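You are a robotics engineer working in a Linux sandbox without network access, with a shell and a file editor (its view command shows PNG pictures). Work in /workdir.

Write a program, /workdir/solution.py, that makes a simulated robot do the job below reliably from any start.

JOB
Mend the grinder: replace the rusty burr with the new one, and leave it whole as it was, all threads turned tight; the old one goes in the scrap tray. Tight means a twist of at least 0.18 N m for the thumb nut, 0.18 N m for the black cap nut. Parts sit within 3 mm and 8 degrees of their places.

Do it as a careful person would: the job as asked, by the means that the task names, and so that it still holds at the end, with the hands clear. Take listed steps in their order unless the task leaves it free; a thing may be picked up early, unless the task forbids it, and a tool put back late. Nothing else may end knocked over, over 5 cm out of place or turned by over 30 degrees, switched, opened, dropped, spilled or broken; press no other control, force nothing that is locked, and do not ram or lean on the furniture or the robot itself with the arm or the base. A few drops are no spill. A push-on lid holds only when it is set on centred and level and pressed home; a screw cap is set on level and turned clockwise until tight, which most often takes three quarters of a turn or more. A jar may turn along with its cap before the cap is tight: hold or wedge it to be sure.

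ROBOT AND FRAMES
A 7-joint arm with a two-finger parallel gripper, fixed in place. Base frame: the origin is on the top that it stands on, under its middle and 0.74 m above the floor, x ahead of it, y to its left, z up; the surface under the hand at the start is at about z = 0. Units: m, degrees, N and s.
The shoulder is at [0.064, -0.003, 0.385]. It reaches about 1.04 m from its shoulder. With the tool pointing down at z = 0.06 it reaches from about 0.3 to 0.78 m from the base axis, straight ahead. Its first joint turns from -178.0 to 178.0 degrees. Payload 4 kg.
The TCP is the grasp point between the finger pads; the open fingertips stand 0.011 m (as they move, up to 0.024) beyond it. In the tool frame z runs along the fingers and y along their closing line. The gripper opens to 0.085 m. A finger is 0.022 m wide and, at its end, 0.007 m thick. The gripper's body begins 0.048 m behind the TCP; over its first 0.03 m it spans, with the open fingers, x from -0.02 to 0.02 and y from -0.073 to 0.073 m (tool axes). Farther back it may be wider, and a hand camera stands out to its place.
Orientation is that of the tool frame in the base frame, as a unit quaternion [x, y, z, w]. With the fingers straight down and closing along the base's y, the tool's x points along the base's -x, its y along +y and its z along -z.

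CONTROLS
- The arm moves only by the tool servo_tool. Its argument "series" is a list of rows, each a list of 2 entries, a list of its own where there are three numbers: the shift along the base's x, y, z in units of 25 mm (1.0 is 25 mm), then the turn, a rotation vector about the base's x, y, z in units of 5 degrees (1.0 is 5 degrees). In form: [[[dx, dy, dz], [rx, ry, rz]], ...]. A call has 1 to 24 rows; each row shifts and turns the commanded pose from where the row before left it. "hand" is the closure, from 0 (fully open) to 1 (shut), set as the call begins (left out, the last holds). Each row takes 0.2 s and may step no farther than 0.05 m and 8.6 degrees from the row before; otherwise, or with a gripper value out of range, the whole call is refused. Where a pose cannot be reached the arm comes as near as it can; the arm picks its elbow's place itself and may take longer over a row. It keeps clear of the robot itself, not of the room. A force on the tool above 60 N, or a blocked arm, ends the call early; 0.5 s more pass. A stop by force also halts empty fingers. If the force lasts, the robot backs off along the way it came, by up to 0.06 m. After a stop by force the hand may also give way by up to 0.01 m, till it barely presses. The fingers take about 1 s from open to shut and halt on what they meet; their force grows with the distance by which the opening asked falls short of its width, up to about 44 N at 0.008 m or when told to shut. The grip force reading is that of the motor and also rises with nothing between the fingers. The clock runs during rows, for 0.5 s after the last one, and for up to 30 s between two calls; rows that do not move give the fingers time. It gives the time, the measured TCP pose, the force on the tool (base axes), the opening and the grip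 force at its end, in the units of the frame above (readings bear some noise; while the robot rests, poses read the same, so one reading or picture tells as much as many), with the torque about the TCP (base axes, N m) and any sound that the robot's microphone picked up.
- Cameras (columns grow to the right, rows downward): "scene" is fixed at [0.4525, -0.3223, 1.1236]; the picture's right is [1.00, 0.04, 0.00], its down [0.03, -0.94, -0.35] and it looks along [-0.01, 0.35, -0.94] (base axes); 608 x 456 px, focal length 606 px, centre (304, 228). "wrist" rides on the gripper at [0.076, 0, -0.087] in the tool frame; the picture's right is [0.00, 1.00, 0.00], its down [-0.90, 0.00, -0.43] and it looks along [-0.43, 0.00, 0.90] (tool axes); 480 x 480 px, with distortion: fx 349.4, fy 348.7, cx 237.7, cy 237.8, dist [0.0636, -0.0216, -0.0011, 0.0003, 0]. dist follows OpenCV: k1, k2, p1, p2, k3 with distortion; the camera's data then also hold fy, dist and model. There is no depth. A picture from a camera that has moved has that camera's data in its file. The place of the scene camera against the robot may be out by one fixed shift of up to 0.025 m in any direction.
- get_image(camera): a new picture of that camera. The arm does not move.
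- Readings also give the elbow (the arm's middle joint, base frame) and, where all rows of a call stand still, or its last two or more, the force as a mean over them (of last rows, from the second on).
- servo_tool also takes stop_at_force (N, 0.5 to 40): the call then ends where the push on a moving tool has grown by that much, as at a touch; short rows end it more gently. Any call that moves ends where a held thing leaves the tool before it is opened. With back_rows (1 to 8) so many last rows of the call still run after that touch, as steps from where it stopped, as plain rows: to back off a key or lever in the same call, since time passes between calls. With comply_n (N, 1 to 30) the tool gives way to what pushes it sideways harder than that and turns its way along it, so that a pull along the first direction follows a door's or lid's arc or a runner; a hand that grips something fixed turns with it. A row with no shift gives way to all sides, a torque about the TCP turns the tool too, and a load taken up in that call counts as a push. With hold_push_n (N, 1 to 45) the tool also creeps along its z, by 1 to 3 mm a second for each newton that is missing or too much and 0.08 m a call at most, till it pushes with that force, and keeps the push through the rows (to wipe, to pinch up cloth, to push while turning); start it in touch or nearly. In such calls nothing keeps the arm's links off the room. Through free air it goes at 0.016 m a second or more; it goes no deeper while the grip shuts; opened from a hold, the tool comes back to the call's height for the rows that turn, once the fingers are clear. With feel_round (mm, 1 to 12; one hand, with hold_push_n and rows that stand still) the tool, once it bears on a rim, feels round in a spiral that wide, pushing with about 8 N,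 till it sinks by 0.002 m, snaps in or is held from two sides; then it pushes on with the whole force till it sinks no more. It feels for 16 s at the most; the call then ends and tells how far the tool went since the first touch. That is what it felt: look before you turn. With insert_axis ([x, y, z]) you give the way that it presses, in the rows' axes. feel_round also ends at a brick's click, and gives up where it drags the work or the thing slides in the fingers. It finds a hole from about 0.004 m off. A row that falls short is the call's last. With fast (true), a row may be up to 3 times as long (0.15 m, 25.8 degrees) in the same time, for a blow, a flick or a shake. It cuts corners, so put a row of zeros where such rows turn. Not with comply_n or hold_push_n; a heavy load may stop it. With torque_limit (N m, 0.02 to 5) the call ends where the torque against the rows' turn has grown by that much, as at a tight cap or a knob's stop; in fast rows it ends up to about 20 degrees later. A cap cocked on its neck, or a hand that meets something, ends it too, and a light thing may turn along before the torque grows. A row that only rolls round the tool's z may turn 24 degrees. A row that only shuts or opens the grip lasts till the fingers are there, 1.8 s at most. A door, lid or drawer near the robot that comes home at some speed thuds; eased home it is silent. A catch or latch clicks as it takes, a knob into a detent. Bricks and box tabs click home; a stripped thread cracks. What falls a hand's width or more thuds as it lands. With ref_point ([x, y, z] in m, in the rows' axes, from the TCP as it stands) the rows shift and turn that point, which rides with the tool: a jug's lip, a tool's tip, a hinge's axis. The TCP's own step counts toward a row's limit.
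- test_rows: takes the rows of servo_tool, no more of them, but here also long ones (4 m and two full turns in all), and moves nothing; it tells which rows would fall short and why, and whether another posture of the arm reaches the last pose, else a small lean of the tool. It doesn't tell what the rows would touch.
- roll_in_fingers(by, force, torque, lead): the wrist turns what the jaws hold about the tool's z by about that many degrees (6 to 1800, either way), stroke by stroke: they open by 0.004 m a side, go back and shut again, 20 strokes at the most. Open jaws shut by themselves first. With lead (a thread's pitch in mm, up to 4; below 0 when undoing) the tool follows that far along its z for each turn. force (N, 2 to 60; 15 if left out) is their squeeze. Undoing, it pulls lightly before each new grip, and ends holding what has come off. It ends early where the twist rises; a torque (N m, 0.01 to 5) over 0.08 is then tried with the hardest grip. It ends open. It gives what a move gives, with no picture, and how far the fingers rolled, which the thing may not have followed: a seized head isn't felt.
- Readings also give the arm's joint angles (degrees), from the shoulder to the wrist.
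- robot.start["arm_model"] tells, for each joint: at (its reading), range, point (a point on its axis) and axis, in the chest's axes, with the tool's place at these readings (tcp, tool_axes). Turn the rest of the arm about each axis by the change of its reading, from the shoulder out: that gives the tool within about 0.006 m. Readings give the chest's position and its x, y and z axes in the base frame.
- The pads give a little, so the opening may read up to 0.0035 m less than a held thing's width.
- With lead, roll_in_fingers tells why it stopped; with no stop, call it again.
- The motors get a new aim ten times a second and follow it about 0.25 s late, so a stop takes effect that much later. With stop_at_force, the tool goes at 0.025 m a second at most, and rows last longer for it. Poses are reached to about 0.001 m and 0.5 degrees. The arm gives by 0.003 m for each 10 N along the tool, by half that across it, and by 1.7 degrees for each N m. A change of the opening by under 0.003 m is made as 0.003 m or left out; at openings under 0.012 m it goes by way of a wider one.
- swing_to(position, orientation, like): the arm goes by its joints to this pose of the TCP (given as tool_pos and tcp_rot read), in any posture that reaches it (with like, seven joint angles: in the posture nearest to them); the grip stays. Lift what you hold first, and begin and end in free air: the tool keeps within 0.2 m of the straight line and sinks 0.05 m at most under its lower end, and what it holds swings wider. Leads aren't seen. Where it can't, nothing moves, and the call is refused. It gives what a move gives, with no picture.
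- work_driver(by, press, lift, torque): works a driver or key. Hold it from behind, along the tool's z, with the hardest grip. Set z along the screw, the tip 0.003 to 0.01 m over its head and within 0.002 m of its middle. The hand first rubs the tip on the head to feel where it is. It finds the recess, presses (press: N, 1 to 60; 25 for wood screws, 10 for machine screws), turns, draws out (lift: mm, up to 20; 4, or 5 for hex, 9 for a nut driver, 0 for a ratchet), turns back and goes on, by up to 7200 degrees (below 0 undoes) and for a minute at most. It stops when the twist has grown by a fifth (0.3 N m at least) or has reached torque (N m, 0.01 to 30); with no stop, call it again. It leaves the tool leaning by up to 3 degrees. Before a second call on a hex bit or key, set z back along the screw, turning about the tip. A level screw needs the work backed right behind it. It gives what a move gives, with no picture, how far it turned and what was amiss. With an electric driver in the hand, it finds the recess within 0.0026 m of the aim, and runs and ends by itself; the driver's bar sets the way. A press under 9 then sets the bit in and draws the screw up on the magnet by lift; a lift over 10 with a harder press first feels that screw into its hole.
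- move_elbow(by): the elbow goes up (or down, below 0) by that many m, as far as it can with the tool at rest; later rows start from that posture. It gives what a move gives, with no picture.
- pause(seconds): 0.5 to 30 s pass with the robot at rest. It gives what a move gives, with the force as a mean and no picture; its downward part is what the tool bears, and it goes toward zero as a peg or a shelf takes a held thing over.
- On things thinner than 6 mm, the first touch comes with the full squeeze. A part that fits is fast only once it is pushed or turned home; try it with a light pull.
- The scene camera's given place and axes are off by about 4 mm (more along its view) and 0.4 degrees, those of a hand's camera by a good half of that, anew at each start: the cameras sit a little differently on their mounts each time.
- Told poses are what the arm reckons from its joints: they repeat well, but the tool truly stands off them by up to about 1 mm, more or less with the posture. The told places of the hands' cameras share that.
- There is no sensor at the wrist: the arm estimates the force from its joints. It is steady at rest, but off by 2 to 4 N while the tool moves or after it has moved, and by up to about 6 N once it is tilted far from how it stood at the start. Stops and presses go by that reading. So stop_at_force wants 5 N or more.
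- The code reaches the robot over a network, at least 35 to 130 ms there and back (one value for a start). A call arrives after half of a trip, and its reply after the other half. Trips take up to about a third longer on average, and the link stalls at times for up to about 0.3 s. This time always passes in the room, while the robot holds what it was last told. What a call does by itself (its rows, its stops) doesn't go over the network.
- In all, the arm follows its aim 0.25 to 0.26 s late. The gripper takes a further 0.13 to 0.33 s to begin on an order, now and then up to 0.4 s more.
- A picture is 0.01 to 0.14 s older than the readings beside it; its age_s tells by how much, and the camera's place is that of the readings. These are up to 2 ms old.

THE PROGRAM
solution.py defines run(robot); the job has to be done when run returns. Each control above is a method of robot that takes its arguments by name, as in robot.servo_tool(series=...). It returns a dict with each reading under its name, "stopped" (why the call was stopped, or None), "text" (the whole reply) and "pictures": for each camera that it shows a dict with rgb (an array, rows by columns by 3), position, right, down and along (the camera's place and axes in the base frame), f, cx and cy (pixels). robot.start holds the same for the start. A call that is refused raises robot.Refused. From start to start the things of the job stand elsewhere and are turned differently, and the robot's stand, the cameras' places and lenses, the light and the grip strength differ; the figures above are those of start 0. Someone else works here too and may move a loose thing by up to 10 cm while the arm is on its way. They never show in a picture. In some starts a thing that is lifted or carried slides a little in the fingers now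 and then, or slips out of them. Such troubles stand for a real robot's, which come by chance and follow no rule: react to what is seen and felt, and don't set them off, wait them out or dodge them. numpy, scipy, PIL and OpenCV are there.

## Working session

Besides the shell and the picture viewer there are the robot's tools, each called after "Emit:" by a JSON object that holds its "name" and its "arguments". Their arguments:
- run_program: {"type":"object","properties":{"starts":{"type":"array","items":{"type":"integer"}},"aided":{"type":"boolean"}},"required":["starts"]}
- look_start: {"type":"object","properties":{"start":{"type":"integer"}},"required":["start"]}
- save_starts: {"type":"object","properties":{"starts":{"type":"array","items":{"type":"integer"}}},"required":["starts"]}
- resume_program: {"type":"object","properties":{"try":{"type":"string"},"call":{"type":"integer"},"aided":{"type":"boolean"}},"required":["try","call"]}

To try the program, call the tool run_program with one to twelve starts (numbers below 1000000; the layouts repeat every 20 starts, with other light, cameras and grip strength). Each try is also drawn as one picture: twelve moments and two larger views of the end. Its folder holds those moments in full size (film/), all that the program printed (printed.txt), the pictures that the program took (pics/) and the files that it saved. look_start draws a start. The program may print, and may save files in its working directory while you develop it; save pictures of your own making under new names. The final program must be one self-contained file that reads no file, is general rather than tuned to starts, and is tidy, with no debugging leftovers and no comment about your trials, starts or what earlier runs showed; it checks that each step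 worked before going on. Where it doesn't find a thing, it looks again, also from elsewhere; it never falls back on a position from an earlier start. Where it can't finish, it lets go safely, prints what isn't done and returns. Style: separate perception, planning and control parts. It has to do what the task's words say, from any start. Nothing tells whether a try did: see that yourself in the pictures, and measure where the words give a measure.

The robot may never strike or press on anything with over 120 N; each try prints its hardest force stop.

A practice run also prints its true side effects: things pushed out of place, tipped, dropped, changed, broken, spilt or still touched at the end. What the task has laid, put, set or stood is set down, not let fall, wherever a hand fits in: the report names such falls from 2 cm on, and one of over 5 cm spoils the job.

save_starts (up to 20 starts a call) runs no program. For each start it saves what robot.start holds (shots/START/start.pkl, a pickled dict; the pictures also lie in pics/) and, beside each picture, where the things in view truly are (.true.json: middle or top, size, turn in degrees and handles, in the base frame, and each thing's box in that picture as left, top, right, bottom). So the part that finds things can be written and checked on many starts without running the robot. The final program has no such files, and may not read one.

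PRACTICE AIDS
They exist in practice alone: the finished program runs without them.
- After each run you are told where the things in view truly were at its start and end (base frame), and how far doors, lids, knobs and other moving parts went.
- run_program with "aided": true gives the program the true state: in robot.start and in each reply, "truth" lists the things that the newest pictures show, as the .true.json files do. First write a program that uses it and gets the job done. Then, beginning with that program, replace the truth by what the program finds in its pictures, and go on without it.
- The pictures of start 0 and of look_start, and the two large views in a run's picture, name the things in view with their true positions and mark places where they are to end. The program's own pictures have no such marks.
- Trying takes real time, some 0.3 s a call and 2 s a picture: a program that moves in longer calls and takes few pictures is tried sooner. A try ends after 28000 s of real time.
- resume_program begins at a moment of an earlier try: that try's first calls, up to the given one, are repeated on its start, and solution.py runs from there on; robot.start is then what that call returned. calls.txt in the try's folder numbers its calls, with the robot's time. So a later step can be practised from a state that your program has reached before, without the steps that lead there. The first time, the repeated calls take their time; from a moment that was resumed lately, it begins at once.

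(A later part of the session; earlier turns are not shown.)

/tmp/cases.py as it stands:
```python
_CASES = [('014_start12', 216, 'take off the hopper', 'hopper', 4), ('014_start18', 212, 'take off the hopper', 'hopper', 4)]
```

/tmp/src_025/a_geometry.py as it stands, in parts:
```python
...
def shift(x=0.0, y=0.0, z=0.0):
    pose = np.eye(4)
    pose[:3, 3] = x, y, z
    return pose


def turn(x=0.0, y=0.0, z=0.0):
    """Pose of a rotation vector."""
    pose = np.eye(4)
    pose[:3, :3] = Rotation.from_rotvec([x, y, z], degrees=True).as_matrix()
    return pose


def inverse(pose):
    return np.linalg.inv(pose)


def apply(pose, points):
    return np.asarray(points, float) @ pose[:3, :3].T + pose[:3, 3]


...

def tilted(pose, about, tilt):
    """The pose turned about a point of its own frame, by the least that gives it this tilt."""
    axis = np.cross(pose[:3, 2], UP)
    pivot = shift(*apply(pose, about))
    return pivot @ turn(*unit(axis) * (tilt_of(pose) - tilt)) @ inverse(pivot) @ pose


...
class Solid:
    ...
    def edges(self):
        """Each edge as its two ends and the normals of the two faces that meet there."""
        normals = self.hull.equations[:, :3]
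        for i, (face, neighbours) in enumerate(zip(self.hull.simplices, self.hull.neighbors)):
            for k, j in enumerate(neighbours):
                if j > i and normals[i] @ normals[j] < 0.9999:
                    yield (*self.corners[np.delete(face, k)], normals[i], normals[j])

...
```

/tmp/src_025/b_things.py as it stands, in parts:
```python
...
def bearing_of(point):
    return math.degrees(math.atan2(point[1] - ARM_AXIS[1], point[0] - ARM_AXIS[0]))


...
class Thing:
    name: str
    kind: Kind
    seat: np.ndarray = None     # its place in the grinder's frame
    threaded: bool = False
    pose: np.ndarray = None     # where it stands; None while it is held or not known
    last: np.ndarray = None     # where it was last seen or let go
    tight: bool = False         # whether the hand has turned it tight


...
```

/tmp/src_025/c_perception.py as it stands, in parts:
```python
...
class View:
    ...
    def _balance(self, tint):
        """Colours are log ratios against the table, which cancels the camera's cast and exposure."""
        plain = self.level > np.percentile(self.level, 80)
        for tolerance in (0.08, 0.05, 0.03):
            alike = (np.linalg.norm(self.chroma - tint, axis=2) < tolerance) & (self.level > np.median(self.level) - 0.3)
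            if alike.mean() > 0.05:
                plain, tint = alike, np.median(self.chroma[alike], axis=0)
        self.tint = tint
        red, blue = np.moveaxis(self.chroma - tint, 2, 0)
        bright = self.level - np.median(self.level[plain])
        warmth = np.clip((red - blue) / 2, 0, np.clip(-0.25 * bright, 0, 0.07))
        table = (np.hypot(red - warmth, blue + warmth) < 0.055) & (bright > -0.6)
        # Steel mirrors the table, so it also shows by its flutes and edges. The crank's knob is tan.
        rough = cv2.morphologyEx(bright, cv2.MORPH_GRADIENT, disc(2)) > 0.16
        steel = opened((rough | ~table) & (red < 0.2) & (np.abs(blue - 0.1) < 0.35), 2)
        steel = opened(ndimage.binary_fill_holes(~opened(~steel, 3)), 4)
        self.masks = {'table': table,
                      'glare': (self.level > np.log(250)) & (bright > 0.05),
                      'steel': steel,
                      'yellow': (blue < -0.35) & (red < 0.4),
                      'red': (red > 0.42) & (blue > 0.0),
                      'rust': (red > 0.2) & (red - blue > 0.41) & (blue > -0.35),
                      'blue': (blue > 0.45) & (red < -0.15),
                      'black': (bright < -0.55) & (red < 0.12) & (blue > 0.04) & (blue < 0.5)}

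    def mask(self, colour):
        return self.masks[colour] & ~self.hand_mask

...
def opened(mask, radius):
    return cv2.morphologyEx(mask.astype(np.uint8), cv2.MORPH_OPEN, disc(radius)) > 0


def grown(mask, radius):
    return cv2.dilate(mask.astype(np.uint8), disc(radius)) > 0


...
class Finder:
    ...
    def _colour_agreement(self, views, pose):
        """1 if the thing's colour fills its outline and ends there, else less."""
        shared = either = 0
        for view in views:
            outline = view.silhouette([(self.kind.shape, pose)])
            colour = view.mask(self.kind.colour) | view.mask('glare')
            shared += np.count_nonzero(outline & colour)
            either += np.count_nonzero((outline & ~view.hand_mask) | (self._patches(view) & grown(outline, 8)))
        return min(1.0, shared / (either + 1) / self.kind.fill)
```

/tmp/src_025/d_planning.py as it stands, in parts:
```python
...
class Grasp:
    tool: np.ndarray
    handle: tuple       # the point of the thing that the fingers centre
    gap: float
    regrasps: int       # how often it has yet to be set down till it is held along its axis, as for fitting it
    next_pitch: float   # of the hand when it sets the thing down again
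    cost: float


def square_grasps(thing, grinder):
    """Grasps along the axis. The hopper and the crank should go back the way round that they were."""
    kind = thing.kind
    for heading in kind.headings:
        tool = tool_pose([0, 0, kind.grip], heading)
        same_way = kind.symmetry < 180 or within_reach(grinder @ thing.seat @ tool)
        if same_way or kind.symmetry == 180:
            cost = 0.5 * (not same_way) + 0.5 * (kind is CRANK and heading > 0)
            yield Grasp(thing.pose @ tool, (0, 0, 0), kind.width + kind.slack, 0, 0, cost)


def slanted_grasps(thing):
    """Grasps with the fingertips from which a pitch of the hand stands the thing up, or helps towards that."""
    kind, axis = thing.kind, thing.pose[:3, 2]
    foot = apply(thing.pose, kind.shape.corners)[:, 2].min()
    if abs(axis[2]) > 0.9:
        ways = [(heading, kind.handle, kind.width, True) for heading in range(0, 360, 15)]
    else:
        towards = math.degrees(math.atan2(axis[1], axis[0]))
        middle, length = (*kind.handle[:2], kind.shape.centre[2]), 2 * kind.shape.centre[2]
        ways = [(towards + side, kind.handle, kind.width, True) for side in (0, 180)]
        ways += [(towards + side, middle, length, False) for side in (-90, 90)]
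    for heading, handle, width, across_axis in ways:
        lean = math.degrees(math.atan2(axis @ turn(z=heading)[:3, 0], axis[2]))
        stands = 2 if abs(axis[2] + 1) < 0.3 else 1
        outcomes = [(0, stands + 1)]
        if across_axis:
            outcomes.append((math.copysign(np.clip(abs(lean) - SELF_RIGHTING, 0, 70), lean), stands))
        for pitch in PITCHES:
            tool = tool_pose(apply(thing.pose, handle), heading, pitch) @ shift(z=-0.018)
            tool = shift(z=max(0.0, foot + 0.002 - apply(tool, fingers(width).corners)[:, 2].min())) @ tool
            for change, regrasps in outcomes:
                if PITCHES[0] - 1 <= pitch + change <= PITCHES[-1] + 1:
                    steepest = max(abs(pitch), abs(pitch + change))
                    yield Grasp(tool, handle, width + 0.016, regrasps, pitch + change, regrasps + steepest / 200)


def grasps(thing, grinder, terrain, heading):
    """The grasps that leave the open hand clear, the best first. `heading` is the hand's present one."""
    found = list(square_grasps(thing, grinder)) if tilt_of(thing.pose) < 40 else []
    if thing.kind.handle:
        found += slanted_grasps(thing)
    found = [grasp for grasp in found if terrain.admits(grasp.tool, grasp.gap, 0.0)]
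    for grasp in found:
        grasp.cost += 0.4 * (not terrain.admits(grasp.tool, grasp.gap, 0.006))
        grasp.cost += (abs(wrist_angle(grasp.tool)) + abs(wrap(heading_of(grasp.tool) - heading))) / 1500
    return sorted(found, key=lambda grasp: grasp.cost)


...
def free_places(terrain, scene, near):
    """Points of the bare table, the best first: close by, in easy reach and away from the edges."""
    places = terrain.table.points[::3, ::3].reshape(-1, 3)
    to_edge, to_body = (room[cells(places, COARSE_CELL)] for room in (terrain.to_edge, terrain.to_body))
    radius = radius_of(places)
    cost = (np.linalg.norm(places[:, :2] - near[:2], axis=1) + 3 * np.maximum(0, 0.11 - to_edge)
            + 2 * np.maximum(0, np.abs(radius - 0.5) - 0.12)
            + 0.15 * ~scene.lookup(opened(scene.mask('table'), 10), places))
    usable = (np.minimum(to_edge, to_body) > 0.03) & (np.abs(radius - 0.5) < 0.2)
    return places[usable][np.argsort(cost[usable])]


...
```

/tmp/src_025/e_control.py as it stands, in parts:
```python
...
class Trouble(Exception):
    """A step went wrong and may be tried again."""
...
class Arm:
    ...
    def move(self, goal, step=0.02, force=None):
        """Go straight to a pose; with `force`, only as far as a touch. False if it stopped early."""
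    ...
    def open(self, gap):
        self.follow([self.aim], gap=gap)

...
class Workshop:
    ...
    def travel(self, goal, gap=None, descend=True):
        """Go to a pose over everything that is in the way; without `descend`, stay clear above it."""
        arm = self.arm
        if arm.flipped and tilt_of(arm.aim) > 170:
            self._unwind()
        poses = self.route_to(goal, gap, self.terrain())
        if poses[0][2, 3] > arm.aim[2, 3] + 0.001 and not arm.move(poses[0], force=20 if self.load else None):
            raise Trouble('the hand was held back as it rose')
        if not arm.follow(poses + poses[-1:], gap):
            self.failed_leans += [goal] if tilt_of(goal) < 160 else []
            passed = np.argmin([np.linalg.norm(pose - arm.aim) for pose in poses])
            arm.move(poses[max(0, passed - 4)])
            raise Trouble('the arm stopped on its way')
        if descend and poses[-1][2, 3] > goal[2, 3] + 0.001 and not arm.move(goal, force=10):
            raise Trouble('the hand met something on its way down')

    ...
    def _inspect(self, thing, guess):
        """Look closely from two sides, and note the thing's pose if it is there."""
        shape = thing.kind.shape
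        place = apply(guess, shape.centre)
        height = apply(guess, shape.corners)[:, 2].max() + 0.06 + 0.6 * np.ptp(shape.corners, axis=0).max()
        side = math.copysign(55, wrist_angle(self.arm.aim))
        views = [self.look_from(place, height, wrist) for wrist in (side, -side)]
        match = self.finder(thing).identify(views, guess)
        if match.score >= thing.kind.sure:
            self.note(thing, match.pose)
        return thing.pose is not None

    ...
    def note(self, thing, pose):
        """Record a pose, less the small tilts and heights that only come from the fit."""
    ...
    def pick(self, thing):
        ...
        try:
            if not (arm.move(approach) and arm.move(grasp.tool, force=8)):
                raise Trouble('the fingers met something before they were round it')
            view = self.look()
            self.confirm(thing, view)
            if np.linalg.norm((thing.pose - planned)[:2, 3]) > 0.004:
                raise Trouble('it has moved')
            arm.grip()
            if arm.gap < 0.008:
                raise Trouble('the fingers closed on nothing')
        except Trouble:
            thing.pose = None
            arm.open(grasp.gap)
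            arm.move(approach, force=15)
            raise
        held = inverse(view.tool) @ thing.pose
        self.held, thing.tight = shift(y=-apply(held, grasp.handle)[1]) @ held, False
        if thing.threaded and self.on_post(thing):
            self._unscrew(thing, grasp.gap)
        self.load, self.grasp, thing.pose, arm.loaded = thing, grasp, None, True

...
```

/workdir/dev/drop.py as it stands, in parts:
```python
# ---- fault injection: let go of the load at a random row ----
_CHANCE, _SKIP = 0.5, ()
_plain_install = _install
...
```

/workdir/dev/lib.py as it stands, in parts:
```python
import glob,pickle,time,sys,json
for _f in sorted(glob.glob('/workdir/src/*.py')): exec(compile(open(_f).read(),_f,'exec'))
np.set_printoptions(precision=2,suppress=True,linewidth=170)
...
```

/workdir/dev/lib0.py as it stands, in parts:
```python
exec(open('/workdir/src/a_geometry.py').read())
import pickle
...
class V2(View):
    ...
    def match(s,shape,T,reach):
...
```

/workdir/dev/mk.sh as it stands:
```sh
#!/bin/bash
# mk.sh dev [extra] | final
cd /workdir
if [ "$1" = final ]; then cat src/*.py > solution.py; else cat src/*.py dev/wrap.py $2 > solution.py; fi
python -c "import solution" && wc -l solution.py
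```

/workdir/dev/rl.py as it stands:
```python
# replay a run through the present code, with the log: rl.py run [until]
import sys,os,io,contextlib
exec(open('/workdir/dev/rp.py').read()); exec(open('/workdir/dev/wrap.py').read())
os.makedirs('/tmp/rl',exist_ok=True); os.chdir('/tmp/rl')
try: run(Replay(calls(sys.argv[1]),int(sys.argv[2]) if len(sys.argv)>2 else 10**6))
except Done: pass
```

View /workdir/runs/025_start125/film.png

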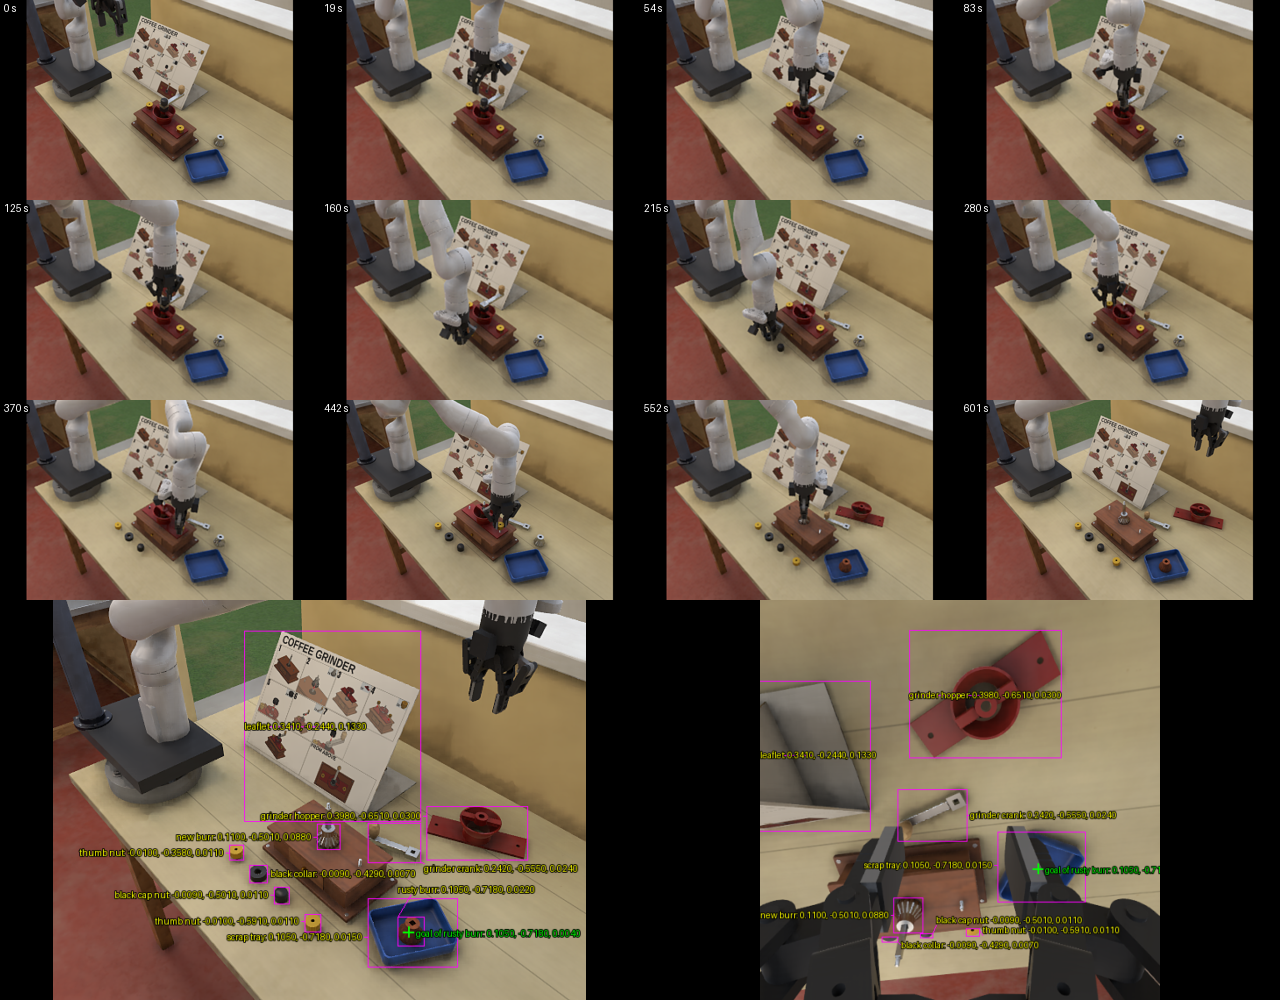

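```bash
cd /workdir; python - <<'E'
def sub(p,old,new,n=1):
    s=open(p).read(); assert s.count(old)==n,(p,old,s.count(old)); open(p,'w').write(s.replace(old,new))
P='src/c_perception.py'
sub(P,"""        # Steel mirrors the table, so it also shows by its flutes and edges. The crank's knob is tan.
""","""        black = (bright < -0.55) & (red < 0.12) & (blue > 0.04) & (blue < 0.5)
        # Steel mirrors the table, so it also shows by its flutes and edges. The crank's knob is tan.
""")
sub(P,"""        steel = opened(ndimage.binary_fill_holes(~opened(~steel, 3)), 4)
""","""        steel = opened(ndimage.binary_fill_holes(~opened(~steel, 3)), 4) & ~grown(opened(black, 6), 3)
""")
sub(P,"""                      'black': (bright < -0.55) & (red < 0.12) & (blue > 0.04) & (blue < 0.5)}""","""                      'black': black}""")

D='src/d_planning.py'
sub(D,"""    handle: tuple       # the point of the thing that the fingers centre
    gap: float
""","""    handle: tuple       # the point of the thing that the fingers centre
    width: float        # of the thing there
    gap: float          # of the open fingers
""")
sub(D,"yield Grasp(thing.pose @ tool, (0, 0, 0), kind.width + kind.slack, 0, 0, cost)","yield Grasp(thing.pose @ tool, (0, 0, 0), kind.width, kind.width + kind.slack, 0, 0, cost)")
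sub(D,"yield Grasp(tool, handle, width + 0.016, regrasps, pitch + change, regrasps + steepest / 200)","yield Grasp(tool, handle, width, width + 0.016, regrasps, pitch + change, regrasps + steepest / 200)")
sub(D,'''def slanted_grasps(thing):''','''def stretched_grasps(thing, square):
    """These square grasps leaning towards the arm, to fetch a thing that an upright hand does not reach."""
    handle = (0, 0, thing.kind.grip - 0.014)
    pivot = shift(*apply(thing.pose, handle)) @ turn(z=bearing_of(thing.pose[:3, 3]))
    for grasp, lean in itertools.product(square, (7, 14, 21)):
        tool = pivot @ turn(y=-lean) @ inverse(pivot) @ grasp.tool
        pitch = math.degrees(math.asin(tool[2, 0]))
        yield replace(grasp, tool=tool, handle=handle, regrasps=1, next_pitch=pitch, cost=grasp.cost + 1 + lean / 50)


def slanted_grasps(thing):''')
sub(D,"""    if thing.kind.handle:
        found += slanted_grasps(thing)
""","""    found += list(slanted_grasps(thing) if thing.kind.handle else stretched_grasps(thing, found))
""")
sub(D,"""            + 2 * np.maximum(0, np.abs(radius - 0.5) - 0.12)""","""            + 3 * np.maximum(0, np.abs(radius - 0.48) - 0.11)""")

B='src/b_things.py'
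sub(B,"""    tight: bool = False         # whether the hand has turned it tight
""","""    mistaken: np.ndarray = None  # where the pictures showed it but the fingers did not find it
    tight: bool = False         # whether the hand has turned it tight
""")
E_='src/e_control.py'
sub(E_,"""            if arm.gap < 0.008:
                raise Trouble('the fingers closed on nothing')
""","""            if arm.gap < grasp.width - 0.008:
                thing.mistaken = thing.pose
                raise Trouble('the fingers did not close on it')
""")
sub(E_,"""        self.held, thing.tight = shift(y=-apply(held, grasp.handle)[1]) @ held, False
""","""        self.held = shift(y=-apply(held, grasp.handle)[1]) @ held
        thing.tight, thing.mistaken = False, None
""")
sub(E_,"""        if match.score >= thing.kind.sure:
            self.note(thing, match.pose)
""","""        if match.score >= thing.kind.sure and not lies_alike(match.pose, thing.mistaken):
            self.note(thing, match.pose)
""")
sub(E_,"""        if poses[0][2, 3] > arm.aim[2, 3] + 0.001 and not arm.move(poses[0], force=20 if self.load else None):
            raise Trouble('the hand was held back as it rose')
""","""        start = arm.aim
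        if poses[0][2, 3] > start[2, 3] + 0.001 and not arm.move(poses[0], force=20 if self.load else None):
            if self.load:
                arm.move(start, step=0.004, force=10)
                arm.open(self.grasp.gap)
            raise Trouble('the hand was held back as it rose')
""")
sub('src/a_geometry.py','''def tilted(pose''','''def lies_alike(pose, other):
    return other is not None and (np.abs(pose - other)[:3, 2:].max(axis=0) < [0.2, 0.004]).all()


def tilted(pose''')
E
dev/mk.sh dev; grep -n "def open" -A3 src/e_control.py
```

```text
1801 solution.py
96:    def open(self, gap):
97-        self.follow([self.aim], gap=gap)
98-
99-    @staticmethod
```

```bash
cd /workdir; sed -i "s#glob.glob('/workdir/src/\*.py')#glob.glob(__import__('os').environ.get('SRC','/workdir/src')+'/*.py')#" dev/lib.py; rm -rf /tmp/src_t; cp -r src /tmp/src_t; sed -i 's/+ 3 \* np.maximum(0, np.abs(radius - 0.48) - 0.11)/+ 2 * np.maximum(0, np.abs(radius - 0.5) - 0.12)/' /tmp/src_t/d_planning.py
for r in 121 124 126 128 130 133 135; do SRC=/tmp/src_t python dev/rl.py 025_start$r >/dev/null 2>&1; echo "== $r"; for f in runs/025_start$r/log.txt /tmp/rl/log.txt; do grep -E "~ (track|follow|identify|refine) (new burr|grinder crank)" $f | sed -E 's/.*~ [a-z]+ (new burr|grinder crank) ([0-9.]+).*/\2/' | tr '\n' ' '; echo; done; done; grep -A12 "FIND new burr" /tmp/rl/log.txt | tail -13 | cut -c1-200
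```

```text
== 121
0.48 0.69 0.69 0.54 0.60 0.55 0.55 0.62 0.42 0.61 0.69 0.61 0.66 0.57 0.57 0.17 
0.48 0.69 0.69 0.54 0.60 0.55 0.55 0.62 0.42 0.61 0.69 0.61 0.66 0.57 0.57 0.15 
== 124
0.44 0.61 0.57 0.54 0.63 0.54 0.44 0.54 0.44 0.63 0.62 0.55 0.63 0.61 0.55 0.69 0.57 0.40 0.11 
0.44 0.61 0.57 0.54 0.63 0.54 0.44 0.54 0.44 0.63 0.62 0.55 0.63 0.61 0.55 0.69 0.57 0.40 0.11 
== 126
0.49 0.61 0.71 0.48 0.57 0.00 0.44 0.56 0.54 0.52 0.44 0.62 0.58 0.63 0.64 0.54 0.54 0.17 
0.00 
== 128
0.38 0.63 0.63 0.43 0.58 0.48 0.51 0.59 0.73 0.53 0.58 0.56 0.62 0.48 0.48 0.14 
0.38 0.63 0.63 0.43 0.58 0.48 0.51 0.59 0.73 0.53 0.58 0.56 0.62 0.48 0.48 0.13 
== 130
0.46 0.66 0.56 0.56 0.61 0.53 0.49 0.54 0.48 0.60 0.58 0.64 0.68 0.57 0.55 0.14 
0.46 0.66 0.56 0.56 0.61 0.53 0.49 0.54 0.48 0.60 0.58 0.64 0.68 0.57 0.55 0.14 
== 133
0.52 0.59 0.54 0.61 0.57 0.00 0.22 0.53 0.54 0.57 0.60 0.49 0.57 0.72 0.61 0.67 0.56 0.56 0.15 
0.52 0.59 0.54 0.61 0.57 0.00 0.22 0.53 0.54 0.57 0.60 0.49 0.57 0.72 0.61 0.67 0.56 0.56 0.13 
== 135
0.48 0.70 0.62 0.44 0.60 0.55 0.56 0.45 0.48 0.44 
0.48 0.70 0.62 0.44 0.60 0.55 0.56 0.45 0.17 
 227  541.1   FIND new burr
 228  542.2     . servo 3 d[0.0,0.0,19.4] r[-0.0,0.0,-0.0]  -> p[239.5,-499.1,250.5] h-45 F[2.2,-0.3,-1.5] Tz-0.03 g45.2 J-20,14,61,14  
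 229  542.2     . pic wrist
 229  542.2     ~ candidates new burr 0.44 [218.0,-443.0,107.0]; 0.14 [15.0,-107.0,22.0]; 0.12 [255.0,-220.0,22.0]; 0.10 [229.0,-466.0,70.0] (0.9s)
 229  542.2     _INSPECT new burr
 230  544.9       . servo 7 d[-4.9,60.2,-38.1] r[0.0,0.0,32.0]  -> p[245.6,-506.6,213.0] h-15 F[-0.5,1.2,-1.1] Tz0.14 g45.2 J-26,21,58,39  
 231  544.9       . pic wrist
 232  548.8       . servo 16 d[-10.9,67.6,-0.8] r[-0.0,0.0,-108.0]  -> p[245.9,-506.2,213.2] h-125 F[-1.0,-0.1,-1.2] Tz0.22 g45.2 J2,-2,56,-53  
 233  548.8       . pic wrist
 233  548.8       ~ identify new burr 0.45 at [231.0,-435.0,87.0] yaw 2 tilt 106.0 (8.1s)
 233  548.8   PICK new burr
 235  563.9     . servo 7 d[-15.2,71.9,-54.7] r[0.0,0.0,36.0] {'hand': 0.39} -> p[239.8,-499.9,204.1] h-120 F[0.3,1.5,-1.0] Tz0.11 g40.6 J1,-1,54,-50  
 236  566.0     . servo 2 d[0.0,0.0,-3.5] r[0.0,0.0,0.0] {'stop_at_force': 10} -> p[239.4,-499.9,170.0] h-120 F[-1.6,0.9,-0.2] Tz0.11 g40.6 J2,-1,49,-49  
```

```bash
cd /workdir; SRC=/tmp/src_t python dev/rl.py 025_start126 2>&1 | tail -3; grep -n "candidates\|identify" /tmp/rl/log.txt | head -8 | cut -c1-220; grep -n "candidates\|identify" runs/025_start126/log.txt | head -8 | cut -c1-220
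```

```text
DIVERGED at 29 servo_tool get_image
19:  15   27.3     ~ candidates bmill scrap 0.55 [758.0,38.0,-0.0] (0.2s)
20:  15   27.3     ~ candidates bmill scrap 0.56 [758.0,38.0,-0.0] (0.1s)
26:  19   36.1       ~ identify bmill scrap 0.56 at [758.0,40.0,15.0] yaw 170 tilt 0.1 (0.6s)
28:  19   36.1     ~ candidates new burr 0.36 [577.0,-122.0,36.0]; 0.27 [745.0,-18.0,22.0]; 0.25 [455.0,139.0,22.0]; 0.22 [678.0,33.0,-0.0] (0.7s)
29:  19   36.1     ~ candidates new burr 0.37 [340.0,157.0,22.0]; 0.35 [370.0,160.0,22.0]; 0.34 [577.0,-122.0,36.0]; 0.25 [749.0,-18.0,22.0] (0.7s)
36:  26   51.4       ~ identify new burr 0.00 at [394.0,123.0,17.0] yaw -17 tilt 106.0 (0.5s)
19:  15   27.3     ~ candidates bmill scrap 0.55 [758.0,38.0,-0.0] (0.1s)
20:  15   27.3     ~ candidates bmill scrap 0.56 [758.0,38.0,-0.0] (0.1s)
26:  19   36.1       ~ identify bmill scrap 0.56 at [758.0,40.0,15.0] yaw 170 tilt 0.1 (0.4s)
28:  19   36.1     ~ candidates new burr 0.36 [577.0,-122.0,36.0]; 0.27 [745.0,-18.0,22.0]; 0.22 [678.0,33.0,-0.0]; 0.08 [651.0,84.0,22.0] (0.5s)
29:  19   36.1     ~ candidates new burr 0.34 [577.0,-122.0,36.0]; 0.25 [749.0,-18.0,22.0]; 0.13 [797.0,0.0,22.0]; 0.01 [1194.0,281.0,22.0] (0.4s)
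35:  23   45.3       ~ identify new burr 0.49 at [576.0,-113.0,18.0] yaw 36 tilt 0.0 (2.0s)
316: 222  529.4     ~ candidates new burr 0.36 [641.0,-150.0,0.0]; 0.28 [112.0,4.0,22.0]; 0.21 [582.0,39.0,107.0]; 0.21 [673.0,0.0,22.0] (0.7s)
322: 226  536.6       ~ identify new burr 0.44 at [642.0,-149.0,18.0] yaw 27 tilt 0.0 (2.1s)
```

```bash
cd /workdir; python - <<'E'
def sub(p,old,new,n=1):
    s=open(p).read(); assert s.count(old)==n,(p,old,s.count(old)); open(p,'w').write(s.replace(old,new))
P='src/c_perception.py'
sub(P,""" & ~grown(opened(black, 6), 3)
""","\n")
sub(P,"""                      'black': black}""","""                      'black': black,
                      'matt black': grown(opened(black, 6), 3)}""")
sub(P,"""            colour = view.mask(self.kind.colour) | view.mask('glare')
""","""            colour = view.mask(self.kind.colour) | view.mask('glare')
            if self.kind.colour == 'steel':     # the dark disc under the burr is about as wide as the burr
                colour &= ~view.mask('matt black')
""")
E
rm -rf /tmp/src_t; cp -r src /tmp/src_t; sed -i 's/+ 3 \* np.maximum(0, np.abs(radius - 0.48) - 0.11)/+ 2 * np.maximum(0, np.abs(radius - 0.5) - 0.12)/' /tmp/src_t/d_planning.py
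for r in 126 135; do SRC=/tmp/src_t python dev/rl.py 025_start$r >/dev/null 2>&1; echo "== $r"; for f in runs/025_start$r/log.txt /tmp/rl/log.txt; do grep -E "~ (track|follow|identify|refine) (new burr|grinder crank)" $f | sed -E 's/.*~ [a-z]+ (new burr|grinder crank) ([0-9.]+).*/\2/' | tr '\n' ' '; echo; done; done; grep -A12 "FIND new burr" /tmp/rl/log.txt | tail -13 | grep "~" | cut -c1-200
echo "_CASES = [('025_start135', 225, 'fit the new burr', 'new burr', 2), ('025_start125', 241, 'fit the hopper', 'hopper', 1)]" > /tmp/cases.py; cat dev/resume.py /tmp/cases.py > /tmp/extra.py; dev/mk.sh dev /tmp/extra.py
```

```text
== 126
0.49 0.61 0.71 0.48 0.57 0.00 0.44 0.56 0.54 0.52 0.44 0.62 0.58 0.63 0.64 0.54 0.54 0.17 
0.49 0.61 0.71 0.48 0.57 0.00 0.44 0.56 0.54 0.52 0.44 0.62 0.58 0.63 0.64 0.54 0.54 0.15 
== 135
0.48 0.70 0.62 0.44 0.60 0.55 0.56 0.45 0.48 0.44 
0.48 0.70 0.62 0.44 0.60 0.55 0.56 0.45 0.17 
 229  542.2     ~ candidates new burr 0.44 [218.0,-443.0,107.0]; 0.14 [15.0,-107.0,22.0]; 0.12 [255.0,-220.0,22.0]; 0.09 [229.0,-466.0,70.0] (1.1s)
 233  548.8       ~ identify new burr 0.45 at [231.0,-435.0,87.0] yaw 2 tilt 106.0 (8.0s)
1844 solution.py
```

Emit:
{"name": "resume_program", "arguments": {"try": "025_start135", "call": 225}}

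```text
start 135: the program ran to its end; ended at 537 s after 0 calls; force stops 0; side effects: none; picture: runs/026_start135/film.png
truly, at the start (base frame, m): new burr middle [0.309, -0.274, 0.018], turned 93.0 degrees; grinder hopper middle [0.24, -0.5, 0.1], turned 90.0 degrees; black collar middle [0.24, -0.5, 0.137], turned 90.0 degrees; grinder crank middle [0.196, -0.5, 0.168], turned 180.0 degrees; thumb nut middle [0.24, -0.585, 0.087], turned 90.0 degrees; thumb nut middle [0.24, -0.415, 0.087], turned 90.0 degrees; black cap nut middle [0.24, -0.5, 0.167], turned 90.0 degrees; rusty burr middle [0.24, -0.5, 0.088], turned 90.0 degrees; bmill scrap top [0.24, -0.15, 0.004], turned 90.0 degrees
truly, at the end (base frame, m): new burr middle [0.241, -0.461, 0.088], turned -87.0 degrees; grinder hopper middle [0.406, -0.266, 0.03], turned 113.0 degrees; black collar middle [0.117, -0.374, 0.007], turned 100.0 degrees; grinder crank middle [0.369, -0.392, 0.024], turned 113.0 degrees; thumb nut middle [0.369, -0.572, 0.011], turned -159.0 degrees; thumb nut middle [0.279, -0.337, 0.011], turned 176.0 degrees; black cap nut middle [0.37, -0.501, 0.011], turned -154.0 degrees; rusty burr middle [0.256, -0.163, 0.022], turned 126.0 degrees; bmill scrap top [0.24, -0.15, 0.004], turned 90.0 degrees; leaflet middle [-0.012, -0.739, 0.133], turned 82.0 degrees; scrap tray middle [0.24, -0.15, 0.015], turned 90.0 degrees
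CRASH       ~~~^^^^^^^^^^^^^^^^^^^^^^^^^^^^^^^^^^^^^^^^^^^^^^^^^^^^^^^^^^^^^^^^^^^^^^^^^^^^^^^^^^^^^^^^^^^^^^^^^^^^^^^^^^^^^^^^^^^^^^^^^^^^^^^^^^^^^^^^^^^^^^^^^^^^^^^^^^^^^^
  File "solution.py", line 1822, in <lambda>
    run, call, step, lost, count = min(_CASES, key=lambda c: np.linalg.norm(np.subtract(_pickle.load(open(f'/workdir/runs/{c[0]}/calls.pkl', 'rb'))[c[1]][2]['tool_pos'], robot.start['tool_pos'])))
                                                                                        ~~~~~~~~~~~~~~~~~~~~~~~~~~~~~~~~~~~~~~~~~~~~~~~~~~~~~~~~~~~~~~~~~~~~^^^^^^^^^^^^
KeyError: 'tool_pos'
```

Emit:
{"name": "resume_program", "arguments": {"try": "025_start125", "call": 241}}

```text
start 125: the program ran to its end; ended at 562 s after 0 calls; force stops 0; side effects: none; picture: runs/027_start125/film.png
truly, at the start (base frame, m): new burr middle [0.232, -0.681, 0.018], turned 141.0 degrees; grinder hopper middle [0.11, -0.5, 0.1], turned -90.0 degrees; black collar middle [0.11, -0.5, 0.137], turned -90.0 degrees; grinder crank middle [0.154, -0.5, 0.168], turned 0.0 degrees; thumb nut middle [0.11, -0.415, 0.087], turned -90.0 degrees; thumb nut middle [0.11, -0.585, 0.087], turned -90.0 degrees; black cap nut middle [0.11, -0.5, 0.167], turned -90.0 degrees; rusty burr middle [0.11, -0.5, 0.088], turned -90.0 degrees; bmill scrap top [0.105, -0.718, 0.004], turned 151.0 degrees
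truly, at the end (base frame, m): new burr middle [0.11, -0.501, 0.088], turned 179.0 degrees; grinder hopper middle [0.398, -0.651, 0.03], turned -64.0 degrees; black collar middle [-0.009, -0.429, 0.007], turned -173.0 degrees; grinder crank middle [0.242, -0.555, 0.024], turned 109.0 degrees; thumb nut middle [-0.01, -0.358, 0.011], turned -31.0 degrees; thumb nut middle [-0.01, -0.591, 0.011], turned -58.0 degrees; black cap nut middle [-0.009, -0.501, 0.011], turned -73.0 degrees; rusty burr middle [0.105, -0.718, 0.022], turned -100.0 degrees; bmill scrap top [0.105, -0.718, 0.004], turned 151.0 degrees; scrap tray middle [0.105, -0.718, 0.015], turned 151.0 degrees; leaflet middle [0.341, -0.244, 0.133], turned -88.0 degrees
CRASH       ~~~^^^^^^^^^^^^^^^^^^^^^^^^^^^^^^^^^^^^^^^^^^^^^^^^^^^^^^^^^^^^^^^^^^^^^^^^^^^^^^^^^^^^^^^^^^^^^^^^^^^^^^^^^^^^^^^^^^^^^^^^^^^^^^^^^^^^^^^^^^^^^^^^^^^^^^^^^^^^^^
  File "solution.py", line 1822, in <lambda>
    run, call, step, lost, count = min(_CASES, key=lambda c: np.linalg.norm(np.subtract(_pickle.load(open(f'/workdir/runs/{c[0]}/calls.pkl', 'rb'))[c[1]][2]['tool_pos'], robot.start['tool_pos'])))
                                                                                        ~~~~~~~~~~~~~~~~~~~~~~~~~~~~~~~~~~~~~~~~~~~~~~~~~~~~~~~~~~~~~~~~~~~~^^^^^^^^^^^^
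KeyError: 'tool_pos'
```

```bash
cd /workdir; sed -i "s/'025_start125', 241/'025_start125', 240/" /tmp/cases.py; cat dev/resume.py /tmp/cases.py > /tmp/extra.py; dev/mk.sh dev /tmp/extra.py
```

```text
1844 solution.py
```

Emit:
{"name": "resume_program", "arguments": {"try": "025_start135", "call": 225}}

```text
start 135: the program ran to its end; ended at 603 s after 32 calls; force stops 0; side effects: none; picture: runs/028_start135/film.png
truly, at the start (base frame, m): new burr middle [0.309, -0.274, 0.018], turned 93.0 degrees; grinder hopper middle [0.24, -0.5, 0.1], turned 90.0 degrees; black collar middle [0.24, -0.5, 0.137], turned 90.0 degrees; grinder crank middle [0.196, -0.5, 0.168], turned 180.0 degrees; thumb nut middle [0.24, -0.585, 0.087], turned 90.0 degrees; thumb nut middle [0.24, -0.415, 0.087], turned 90.0 degrees; black cap nut middle [0.24, -0.5, 0.167], turned 90.0 degrees; rusty burr middle [0.24, -0.5, 0.088], turned 90.0 degrees; bmill scrap top [0.24, -0.15, 0.004], turned 90.0 degrees
truly, at the end (base frame, m): new burr middle [0.24, -0.5, 0.088], turned 91.0 degrees; grinder hopper middle [0.24, -0.5, 0.1], turned 90.0 degrees; black collar middle [0.117, -0.374, 0.007], turned 100.0 degrees; grinder crank middle [0.369, -0.392, 0.024], turned 113.0 degrees; thumb nut middle [0.369, -0.572, 0.011], turned -159.0 degrees; thumb nut middle [0.279, -0.337, 0.011], turned 176.0 degrees; black cap nut middle [0.37, -0.501, 0.011], turned -154.0 degrees; rusty burr middle [0.256, -0.163, 0.022], turned 126.0 degrees; bmill scrap top [0.24, -0.15, 0.004], turned 90.0 degrees; leaflet middle [-0.012, -0.739, 0.133], turned 82.0 degrees; scrap tray middle [0.24, -0.15, 0.015], turned 90.0 degrees
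Done: the burr is changed, the threads are tight and the old burr is in the tray.
```

Emit:
{"name": "resume_program", "arguments": {"try": "025_start125", "call": 240}}

```text
start 125: the program ran to its end; ended at 646 s after 56 calls; force stops 0; side effects: none; picture: runs/029_start125/film.png
truly, at the start (base frame, m): new burr middle [0.232, -0.681, 0.018], turned 141.0 degrees; grinder hopper middle [0.11, -0.5, 0.1], turned -90.0 degrees; black collar middle [0.11, -0.5, 0.137], turned -90.0 degrees; grinder crank middle [0.154, -0.5, 0.168], turned 0.0 degrees; thumb nut middle [0.11, -0.415, 0.087], turned -90.0 degrees; thumb nut middle [0.11, -0.585, 0.087], turned -90.0 degrees; black cap nut middle [0.11, -0.5, 0.167], turned -90.0 degrees; rusty burr middle [0.11, -0.5, 0.088], turned -90.0 degrees; bmill scrap top [0.105, -0.718, 0.004], turned 151.0 degrees
truly, at the end (base frame, m): new burr middle [0.11, -0.5, 0.088], turned 179.0 degrees; grinder hopper middle [0.11, -0.5, 0.1], turned -90.0 degrees; black collar middle [-0.009, -0.429, 0.007], turned -173.0 degrees; grinder crank middle [0.242, -0.555, 0.024], turned 109.0 degrees; thumb nut middle [-0.01, -0.358, 0.011], turned -31.0 degrees; thumb nut middle [-0.01, -0.591, 0.011], turned -58.0 degrees; black cap nut middle [-0.009, -0.501, 0.011], turned -73.0 degrees; rusty burr middle [0.105, -0.718, 0.022], turned -100.0 degrees; bmill scrap top [0.105, -0.718, 0.004], turned 151.0 degrees; scrap tray middle [0.105, -0.718, 0.015], turned 151.0 degrees; leaflet middle [0.341, -0.244, 0.133], turned -88.0 degrees
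Done: the burr is changed, the threads are tight and the old burr is in the tray.
```

```bash
cd /workdir; cut -c1-200 runs/028_start135/log.txt | head -30; cut -c1-200 runs/029_start125/log.txt | sed -n 8,60p
```

```text
   0    0.0 RECOVER
   1  543.6   . servo 1 d[0.0,0.0,0.0] r[0.0,0.0,0.0] {'hand': 0.47} -> p[239.0,-499.1,231.3] h-45 F[0.4,0.5,1.8] Tz0.24 g45.6 J-20,15,58,13  
   2  546.1   . pause 0 d[0.0,0.0,0.0] r[0.0,0.0,0.0] {'seconds': 2} -> p[239.0,-499.1,231.2] h-45 F[0.5,0.5,1.8] Tz0.24 g45.6 J-20,15,58,13  
   2  546.1 FIT new burr
   2  546.1   FIND new burr
   3  547.3     . servo 3 d[0.0,0.0,19.3] r[0.0,-0.0,-0.0]  -> p[240.0,-499.0,250.6] h-45 F[-2.8,-0.7,-0.6] Tz0.07 g45.6 J-20,14,61,14  
   4  547.3     . pic wrist
   4  547.3     ~ candidates new burr 0.24 [233.0,-516.0,152.0]; 0.20 [225.0,-492.0,70.0]; 0.13 [4.0,-106.0,22.0]; 0.08 [287.0,-199.0,22.0] (1.3s)
   4  547.3     _INSPECT new burr
   5  550.5       . servo 6 d[10.6,-14.8,6.4] r[-0.0,0.0,31.0]  -> p[249.8,-513.9,257.1] h-15 F[0.4,0.3,-2.6] Tz0.0 g45.6 J-27,20,65,41  
   6  550.5       . pic wrist
   7  554.4       . servo 16 d[0.5,-0.3,0.2] r[0.0,-0.0,-110.0]  -> p[250.5,-513.9,256.8] h-124 F[-2.4,-1.1,0.1] Tz0.02 g45.6 J0,-0,63,-54  
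   8  554.4       . pic wrist
   8  554.4       ~ identify new burr 0.57 at [240.0,-500.0,88.0] yaw 8 tilt 0.0 (13.4s)
   8  554.4 FIT hopper
   8  554.4   PICK hopper
  10  572.8     . servo 19 d[154.5,247.8,-136.5] r[0.0,0.0,56.0] {'hand': 0.6} -> p[404.6,-266.1,120.6] h-68 F[0.9,-0.4,-0.7] Tz0.11 g34.3 J-10,14,31,-43  
  11  572.8     . pic wrist
  11  572.8     ~ track grinder hopper 0.63 at [405.0,-267.0,30.0] yaw -158 tilt 0.1 (0.0s)
  13  574.0     . servo 2 d[1.1,-0.5,-10.5] r[-0.0,-0.0,1.0]  -> p[406.1,-267.0,110.7] h-68 F[-0.6,2.0,0.5] Tz0.28 g34.3 J-10,14,30,-43  
  14  576.3     . servo 4 d[0.0,0.0,-40.0] r[0.0,0.0,0.0] {'stop_at_force': 8} -> p[405.2,-267.1,70.5] h-68 F[0.1,0.9,0.3] Tz0.14 g34.3 J-9,17,25,-45  
  15  576.3     . pic wrist
  15  576.3     ~ track grinder hopper 0.57 at [406.0,-268.0,30.0] yaw -158 tilt 0.4 (0.0s)
  16  577.8     . servo 1 d[0.0,0.0,0.0] r[0.0,0.0,0.0] {'hand': 1.0} -> p[405.3,-267.0,70.6] h-68 F[0.5,1.2,0.5] Tz0.07 g26.1 J-9,17,25,-45  
  16  577.8     = held [0.1,0.0,70.3] crook 0.2 regrasps 0 next 0
  16  577.8   LINE_UP hopper
  18  580.2     . servo 3 d[0.0,0.0,40.0] r[0.0,0.0,0.0] {'stop_at_force': 20} -> p[405.4,-267.1,110.4] h-68 F[-0.7,0.7,-6.4] Tz0.08 g26.1 J-11,15,30,-44  
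  19  584.4     . servo 18 d[-165.2,-232.9,141.2] r[0.0,0.0,-23.0]  -> p[240.2,-499.6,251.2] h-91 F[0.5,2.1,-3.9] Tz0.12 g26.1 J-11,8,61,-26  
  19  584.4     CHECK_HOLD
  20  584.4       . pic wrist
   4  573.4     ~ candidates grinder hopper 0.69 [399.0,-651.0,-0.0] (0.2s)
   4  573.4     _INSPECT hopper
   5  576.2       . servo 9 d[27.6,-21.9,-10.3] r[0.0,-0.0,-54.0]  -> p[377.8,-612.5,240.2] h-117 F[-1.5,-1.3,-1.6] Tz0.1 g45.1 J-16,14,87,-59  
   6  576.2       . pic wrist
   7  580.1       . servo 16 d[0.2,0.4,-0.1] r[-0.0,-0.0,110.0]  -> p[377.3,-613.5,239.3] h-8 F[1.3,0.2,-2.3] Tz0.09 g45.1 J-33,30,89,46  
   8  580.1       . pic wrist
   8  580.1       ~ identify grinder hopper 0.61 at [399.0,-651.0,30.0] yaw 26 tilt 0.1 (1.1s)
   8  580.1   PICK hopper
  10  584.4     . servo 10 d[17.4,-30.7,-119.8] r[-4.0,-6.0,-57.0] {'hand': 0.6} -> p[395.3,-643.6,119.6] h-64 F[-0.4,-1.1,-2.9] Tz0.15 g34.6 J-22,23,64,-11  
  11  584.4     . pic wrist
  11  584.4     ~ track grinder hopper 0.57 at [399.0,-651.0,30.0] yaw 26 tilt 0.1 (0.0s)
  13  585.6     . servo 2 d[0.2,-1.9,-10.2] r[0.0,0.0,-0.0]  -> p[395.6,-645.5,109.0] h-64 F[-0.8,-0.3,-2.1] Tz0.22 g34.6 J-22,23,64,-10  
  14  588.0     . servo 3 d[2.2,-4.3,-39.7] r[0.0,0.0,0.0] {'stop_at_force': 8} -> p[397.6,-649.4,69.6] h-64 F[-0.7,-2.0,-3.0] Tz0.02 g34.6 J-21,23,61,-10  
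  15  588.0     . pic wrist
  15  588.0     ~ track grinder hopper 0.51 at [399.0,-651.0,30.0] yaw 26 tilt 0.1 (0.0s)
  16  589.3     . servo 1 d[0.0,0.0,0.0] r[0.0,0.0,0.0] {'hand': 1.0} -> p[397.4,-649.4,69.7] h-64 F[-0.6,-2.4,-2.5] Tz0.0 g25.9 J-21,23,61,-10  
  16  589.3     = held [-6.4,0.2,69.6] crook 7.1 regrasps 1 next 7
  16  589.3   PARK
  17  589.3     . pic scene
  18  589.3     SET_DOWN
  19  591.9       . servo 3 d[0.0,0.0,40.0] r[0.0,0.0,0.0] {'stop_at_force': 20} -> p[396.8,-649.9,109.7] h-64 F[-0.4,-0.4,-5.7] Tz0.07 g25.9 J-23,24,65,-10  
  20  593.7       . servo 6 d[-48.1,42.1,0.2] r[0.0,0.0,-0.0]  -> p[349.5,-607.7,110.1] h-64 F[1.0,-0.4,-6.3] Tz0.05 g25.9 J-22,25,54,-14  
  20  593.7       CHECK_HOLD
  21  593.7         . pic wrist
  21  593.7         ~ follow grinder hopper 0.55 at [351.0,-609.0,70.0] yaw 26 tilt 0.4 (0.0s)
  21  593.7         ~ either_way_up grinder hopper 0.55 at [351.0,-609.0,70.0] yaw 26 tilt 0.4 (0.0s)
  21  593.7         = held [-6.5,0.2,69.8] crook 7.1 slid 0.3
  22  594.8       . servo 2 d[-0.1,0.5,0.0] r[-0.0,-0.0,-0.0]  -> p[349.2,-606.7,109.1] h-65 F[-2.1,-1.4,-5.0] Tz0.08 g25.9 J-22,25,53,-14  
  23  596.8       . servo 3 d[0.0,0.0,-31.7] r[0.0,0.0,0.0] {'stop_at_force': 8} -> p[349.8,-606.8,78.4] h-65 F[-1.8,-0.9,-5.7] Tz0.34 g25.9 J-21,25,50,-14  
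  24  599.8       . servo 23 d[0.0,0.0,-22.0] r[0.0,0.0,0.0] {'stop_at_force': 6} -> p[349.3,-607.6,70.1] h-65 F[1.6,-2.2,-5.1] Tz0.25 g25.9 J-21,25,49,-14 STOP stopped in row 13: the force on the too
  24  599.8       LET_GO
  25  601.3         . servo 1 d[0.0,0.0,0.0] r[0.0,0.0,0.0] {'hand': 0.6} -> p[349.3,-607.5,70.0] h-65 F[1.3,-0.6,-2.9] Tz0.17 g33.6 J-21,25,49,-14  
  26  603.2         . servo 7 d[-2.6,5.5,49.6] r[0.0,0.0,0.0]  -> p[346.9,-601.8,119.7] h-65 F[0.9,0.0,-3.6] Tz0.05 g33.6 J-21,24,53,-14  
  26  603.2         FIND hopper
  27  605.2           . servo 7 d[0.0,0.0,130.2] r[6.0,3.0,0.0]  -> p[347.5,-601.7,249.6] h-65 F[1.6,1.1,-2.5] Tz0.1 g33.6 J-22,19,82,-8  
  28  605.2           . pic wrist
  28  605.2           ~ candidates grinder hopper 0.61 [351.0,-609.0,-0.0] (0.2s)
  28  605.2           _INSPECT hopper
  29  608.1             . servo 9 d[2.9,-7.8,-9.6] r[0.0,-0.0,-55.0]  -> p[349.6,-609.9,240.0] h-119 F[0.1,-0.8,-2.1] Tz0.03 g33.6 J-13,12,82,-59  
  30  608.1             . pic wrist
  31  612.0             . servo 16 d[1.0,0.7,0.4] r[-0.0,0.0,110.0]  -> p[350.9,-609.4,240.1] h-10 F[0.6,-0.9,-2.1] Tz0.08 g33.6 J-30,27,84,45  
  32  612.0             . pic wrist
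  32  612.0             ~ identify grinder hopper 0.57 at [351.0,-609.0,30.0] yaw 25 tilt 0.2 (1.0s)
  32  612.0   PICK hopper
  34  615.5     . servo 9 d[-0.8,-0.3,-120.1] r[-0.0,0.0,-55.0] {'hand': 0.6} -> p[350.1,-609.4,119.7] h-65 F[0.8,1.2,-1.8] Tz0.1 g33.6 J-20,20,68,-9  
  35  615.5     . pic wrist
  35  615.5     ~ track grinder hopper 0.55 at [351.0,-609.0,30.0] yaw 25 tilt 0.1 (0.0s)
  37  616.7     . servo 2 d[0.4,-0.4,-9.7] r[0.0,-0.0,-0.0]  -> p[351.0,-610.1,110.3] h-65 F[0.0,0.6,-3.4] Tz0.21 g33.6 J-20,21,68,-9  
  38  619.1     . servo 3 d[0.0,0.0,-40.0] r[0.0,0.0,0.0] {'stop_at_force': 8} -> p[351.1,-609.4,69.1] h-65 F[-0.4,-0.8,-2.6] Tz0.16 g33.6 J-19,21,64,-9  
  39  619.1     . pic wrist
  39  619.1     ~ track grinder hopper 0.50 at [351.0,-610.0,30.0] yaw 25 tilt 0.3 (0.0s)
  40  620.6     . servo 1 d[0.0,0.0,0.0] r[0.0,0.0,0.0] {'hand': 1.0} -> p[350.7,-609.6,70.5] h-65 F[-0.5,0.5,-2.4] Tz0.04 g25.9 J-19,21,64,-9  
  40  620.6     = held [0.1,0.0,69.1] crook 0.1 regrasps 0 next 0
```

```bash
cd /workdir; sed -i "s/'025_start135', 225/'025_start135', 228/" /tmp/cases.py; cat dev/resume.py /tmp/cases.py > /tmp/extra.py; dev/mk.sh dev /tmp/extra.py
```

```text
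1844 solution.py
```

Emit:
{"name": "resume_program", "arguments": {"try": "025_start135", "call": 228, "aided": true}}

```text
start 135: the program ran to its end; ended at 611 s after 31 calls; force stops 0; side effects: none; picture: runs/030_start135/film.png
truly, at the start (base frame, m): new burr middle [0.309, -0.274, 0.018], turned 93.0 degrees; grinder hopper middle [0.24, -0.5, 0.1], turned 90.0 degrees; black collar middle [0.24, -0.5, 0.137], turned 90.0 degrees; grinder crank middle [0.196, -0.5, 0.168], turned 180.0 degrees; thumb nut middle [0.24, -0.585, 0.087], turned 90.0 degrees; thumb nut middle [0.24, -0.415, 0.087], turned 90.0 degrees; black cap nut middle [0.24, -0.5, 0.167], turned 90.0 degrees; rusty burr middle [0.24, -0.5, 0.088], turned 90.0 degrees; bmill scrap top [0.24, -0.15, 0.004], turned 90.0 degrees
truly, at the end (base frame, m): new burr middle [0.239, -0.5, 0.088], turned 90.0 degrees; grinder hopper middle [0.24, -0.5, 0.1], turned 90.0 degrees; black collar middle [0.117, -0.374, 0.007], turned 100.0 degrees; grinder crank middle [0.369, -0.392, 0.024], turned 113.0 degrees; thumb nut middle [0.369, -0.572, 0.011], turned -159.0 degrees; thumb nut middle [0.279, -0.337, 0.011], turned 176.0 degrees; black cap nut middle [0.37, -0.501, 0.011], turned -154.0 degrees; rusty burr middle [0.256, -0.163, 0.022], turned 126.0 degrees; bmill scrap top [0.24, -0.15, 0.004], turned 90.0 degrees; leaflet middle [-0.012, -0.739, 0.133], turned 82.0 degrees; scrap tray middle [0.24, -0.15, 0.015], turned 90.0 degrees
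Done: the burr is changed, the threads are tight and the old burr is in the tray.
```

```bash
cd /workdir; grep "identify\|PICK\|FIT" runs/030_start135/log.txt | cut -c1-200; head -5 runs/025_start135/calls.txt | cut -c1-200; sed -n 222,230p runs/025_start135/calls.txt | cut -c1-160
```

```text
   2  551.2 FIT new burr
   8  559.3       ~ identify new burr 0.45 at [239.0,-500.0,88.0] yaw 1 tilt 0.0 ERR [-0.1,-0.2,0.0] dyaw 1.4 truetilt 0 (15.5s)
   8  559.3 FIT hopper
   8  559.3   PICK hopper
1 0.9 s servo_tool
2 1.0 s get_image
3 9.4 s swing_to
4 10.9 s servo_tool
5 10.9 s get_image
222 530.6 s servo_tool
223 530.7 s test_rows
224 533.1 s servo_tool
225 536.8 s servo_tool
226 538.5 s servo_tool
227 541.1 s pause
228 542.2 s servo_tool
229 542.3 s get_image
230 544.9 s servo_tool
```

```bash
cd /workdir; sed -i 's/^_CHANCE, _SKIP = 0.5, ()/_CHANCE, _SKIP = 0.3, ()/' dev/drop.py; dev/mk.sh dev dev/drop.py; rm -rf /tmp/src_031; cp -r src /tmp/src_031
```

```text
1838 solution.py
```

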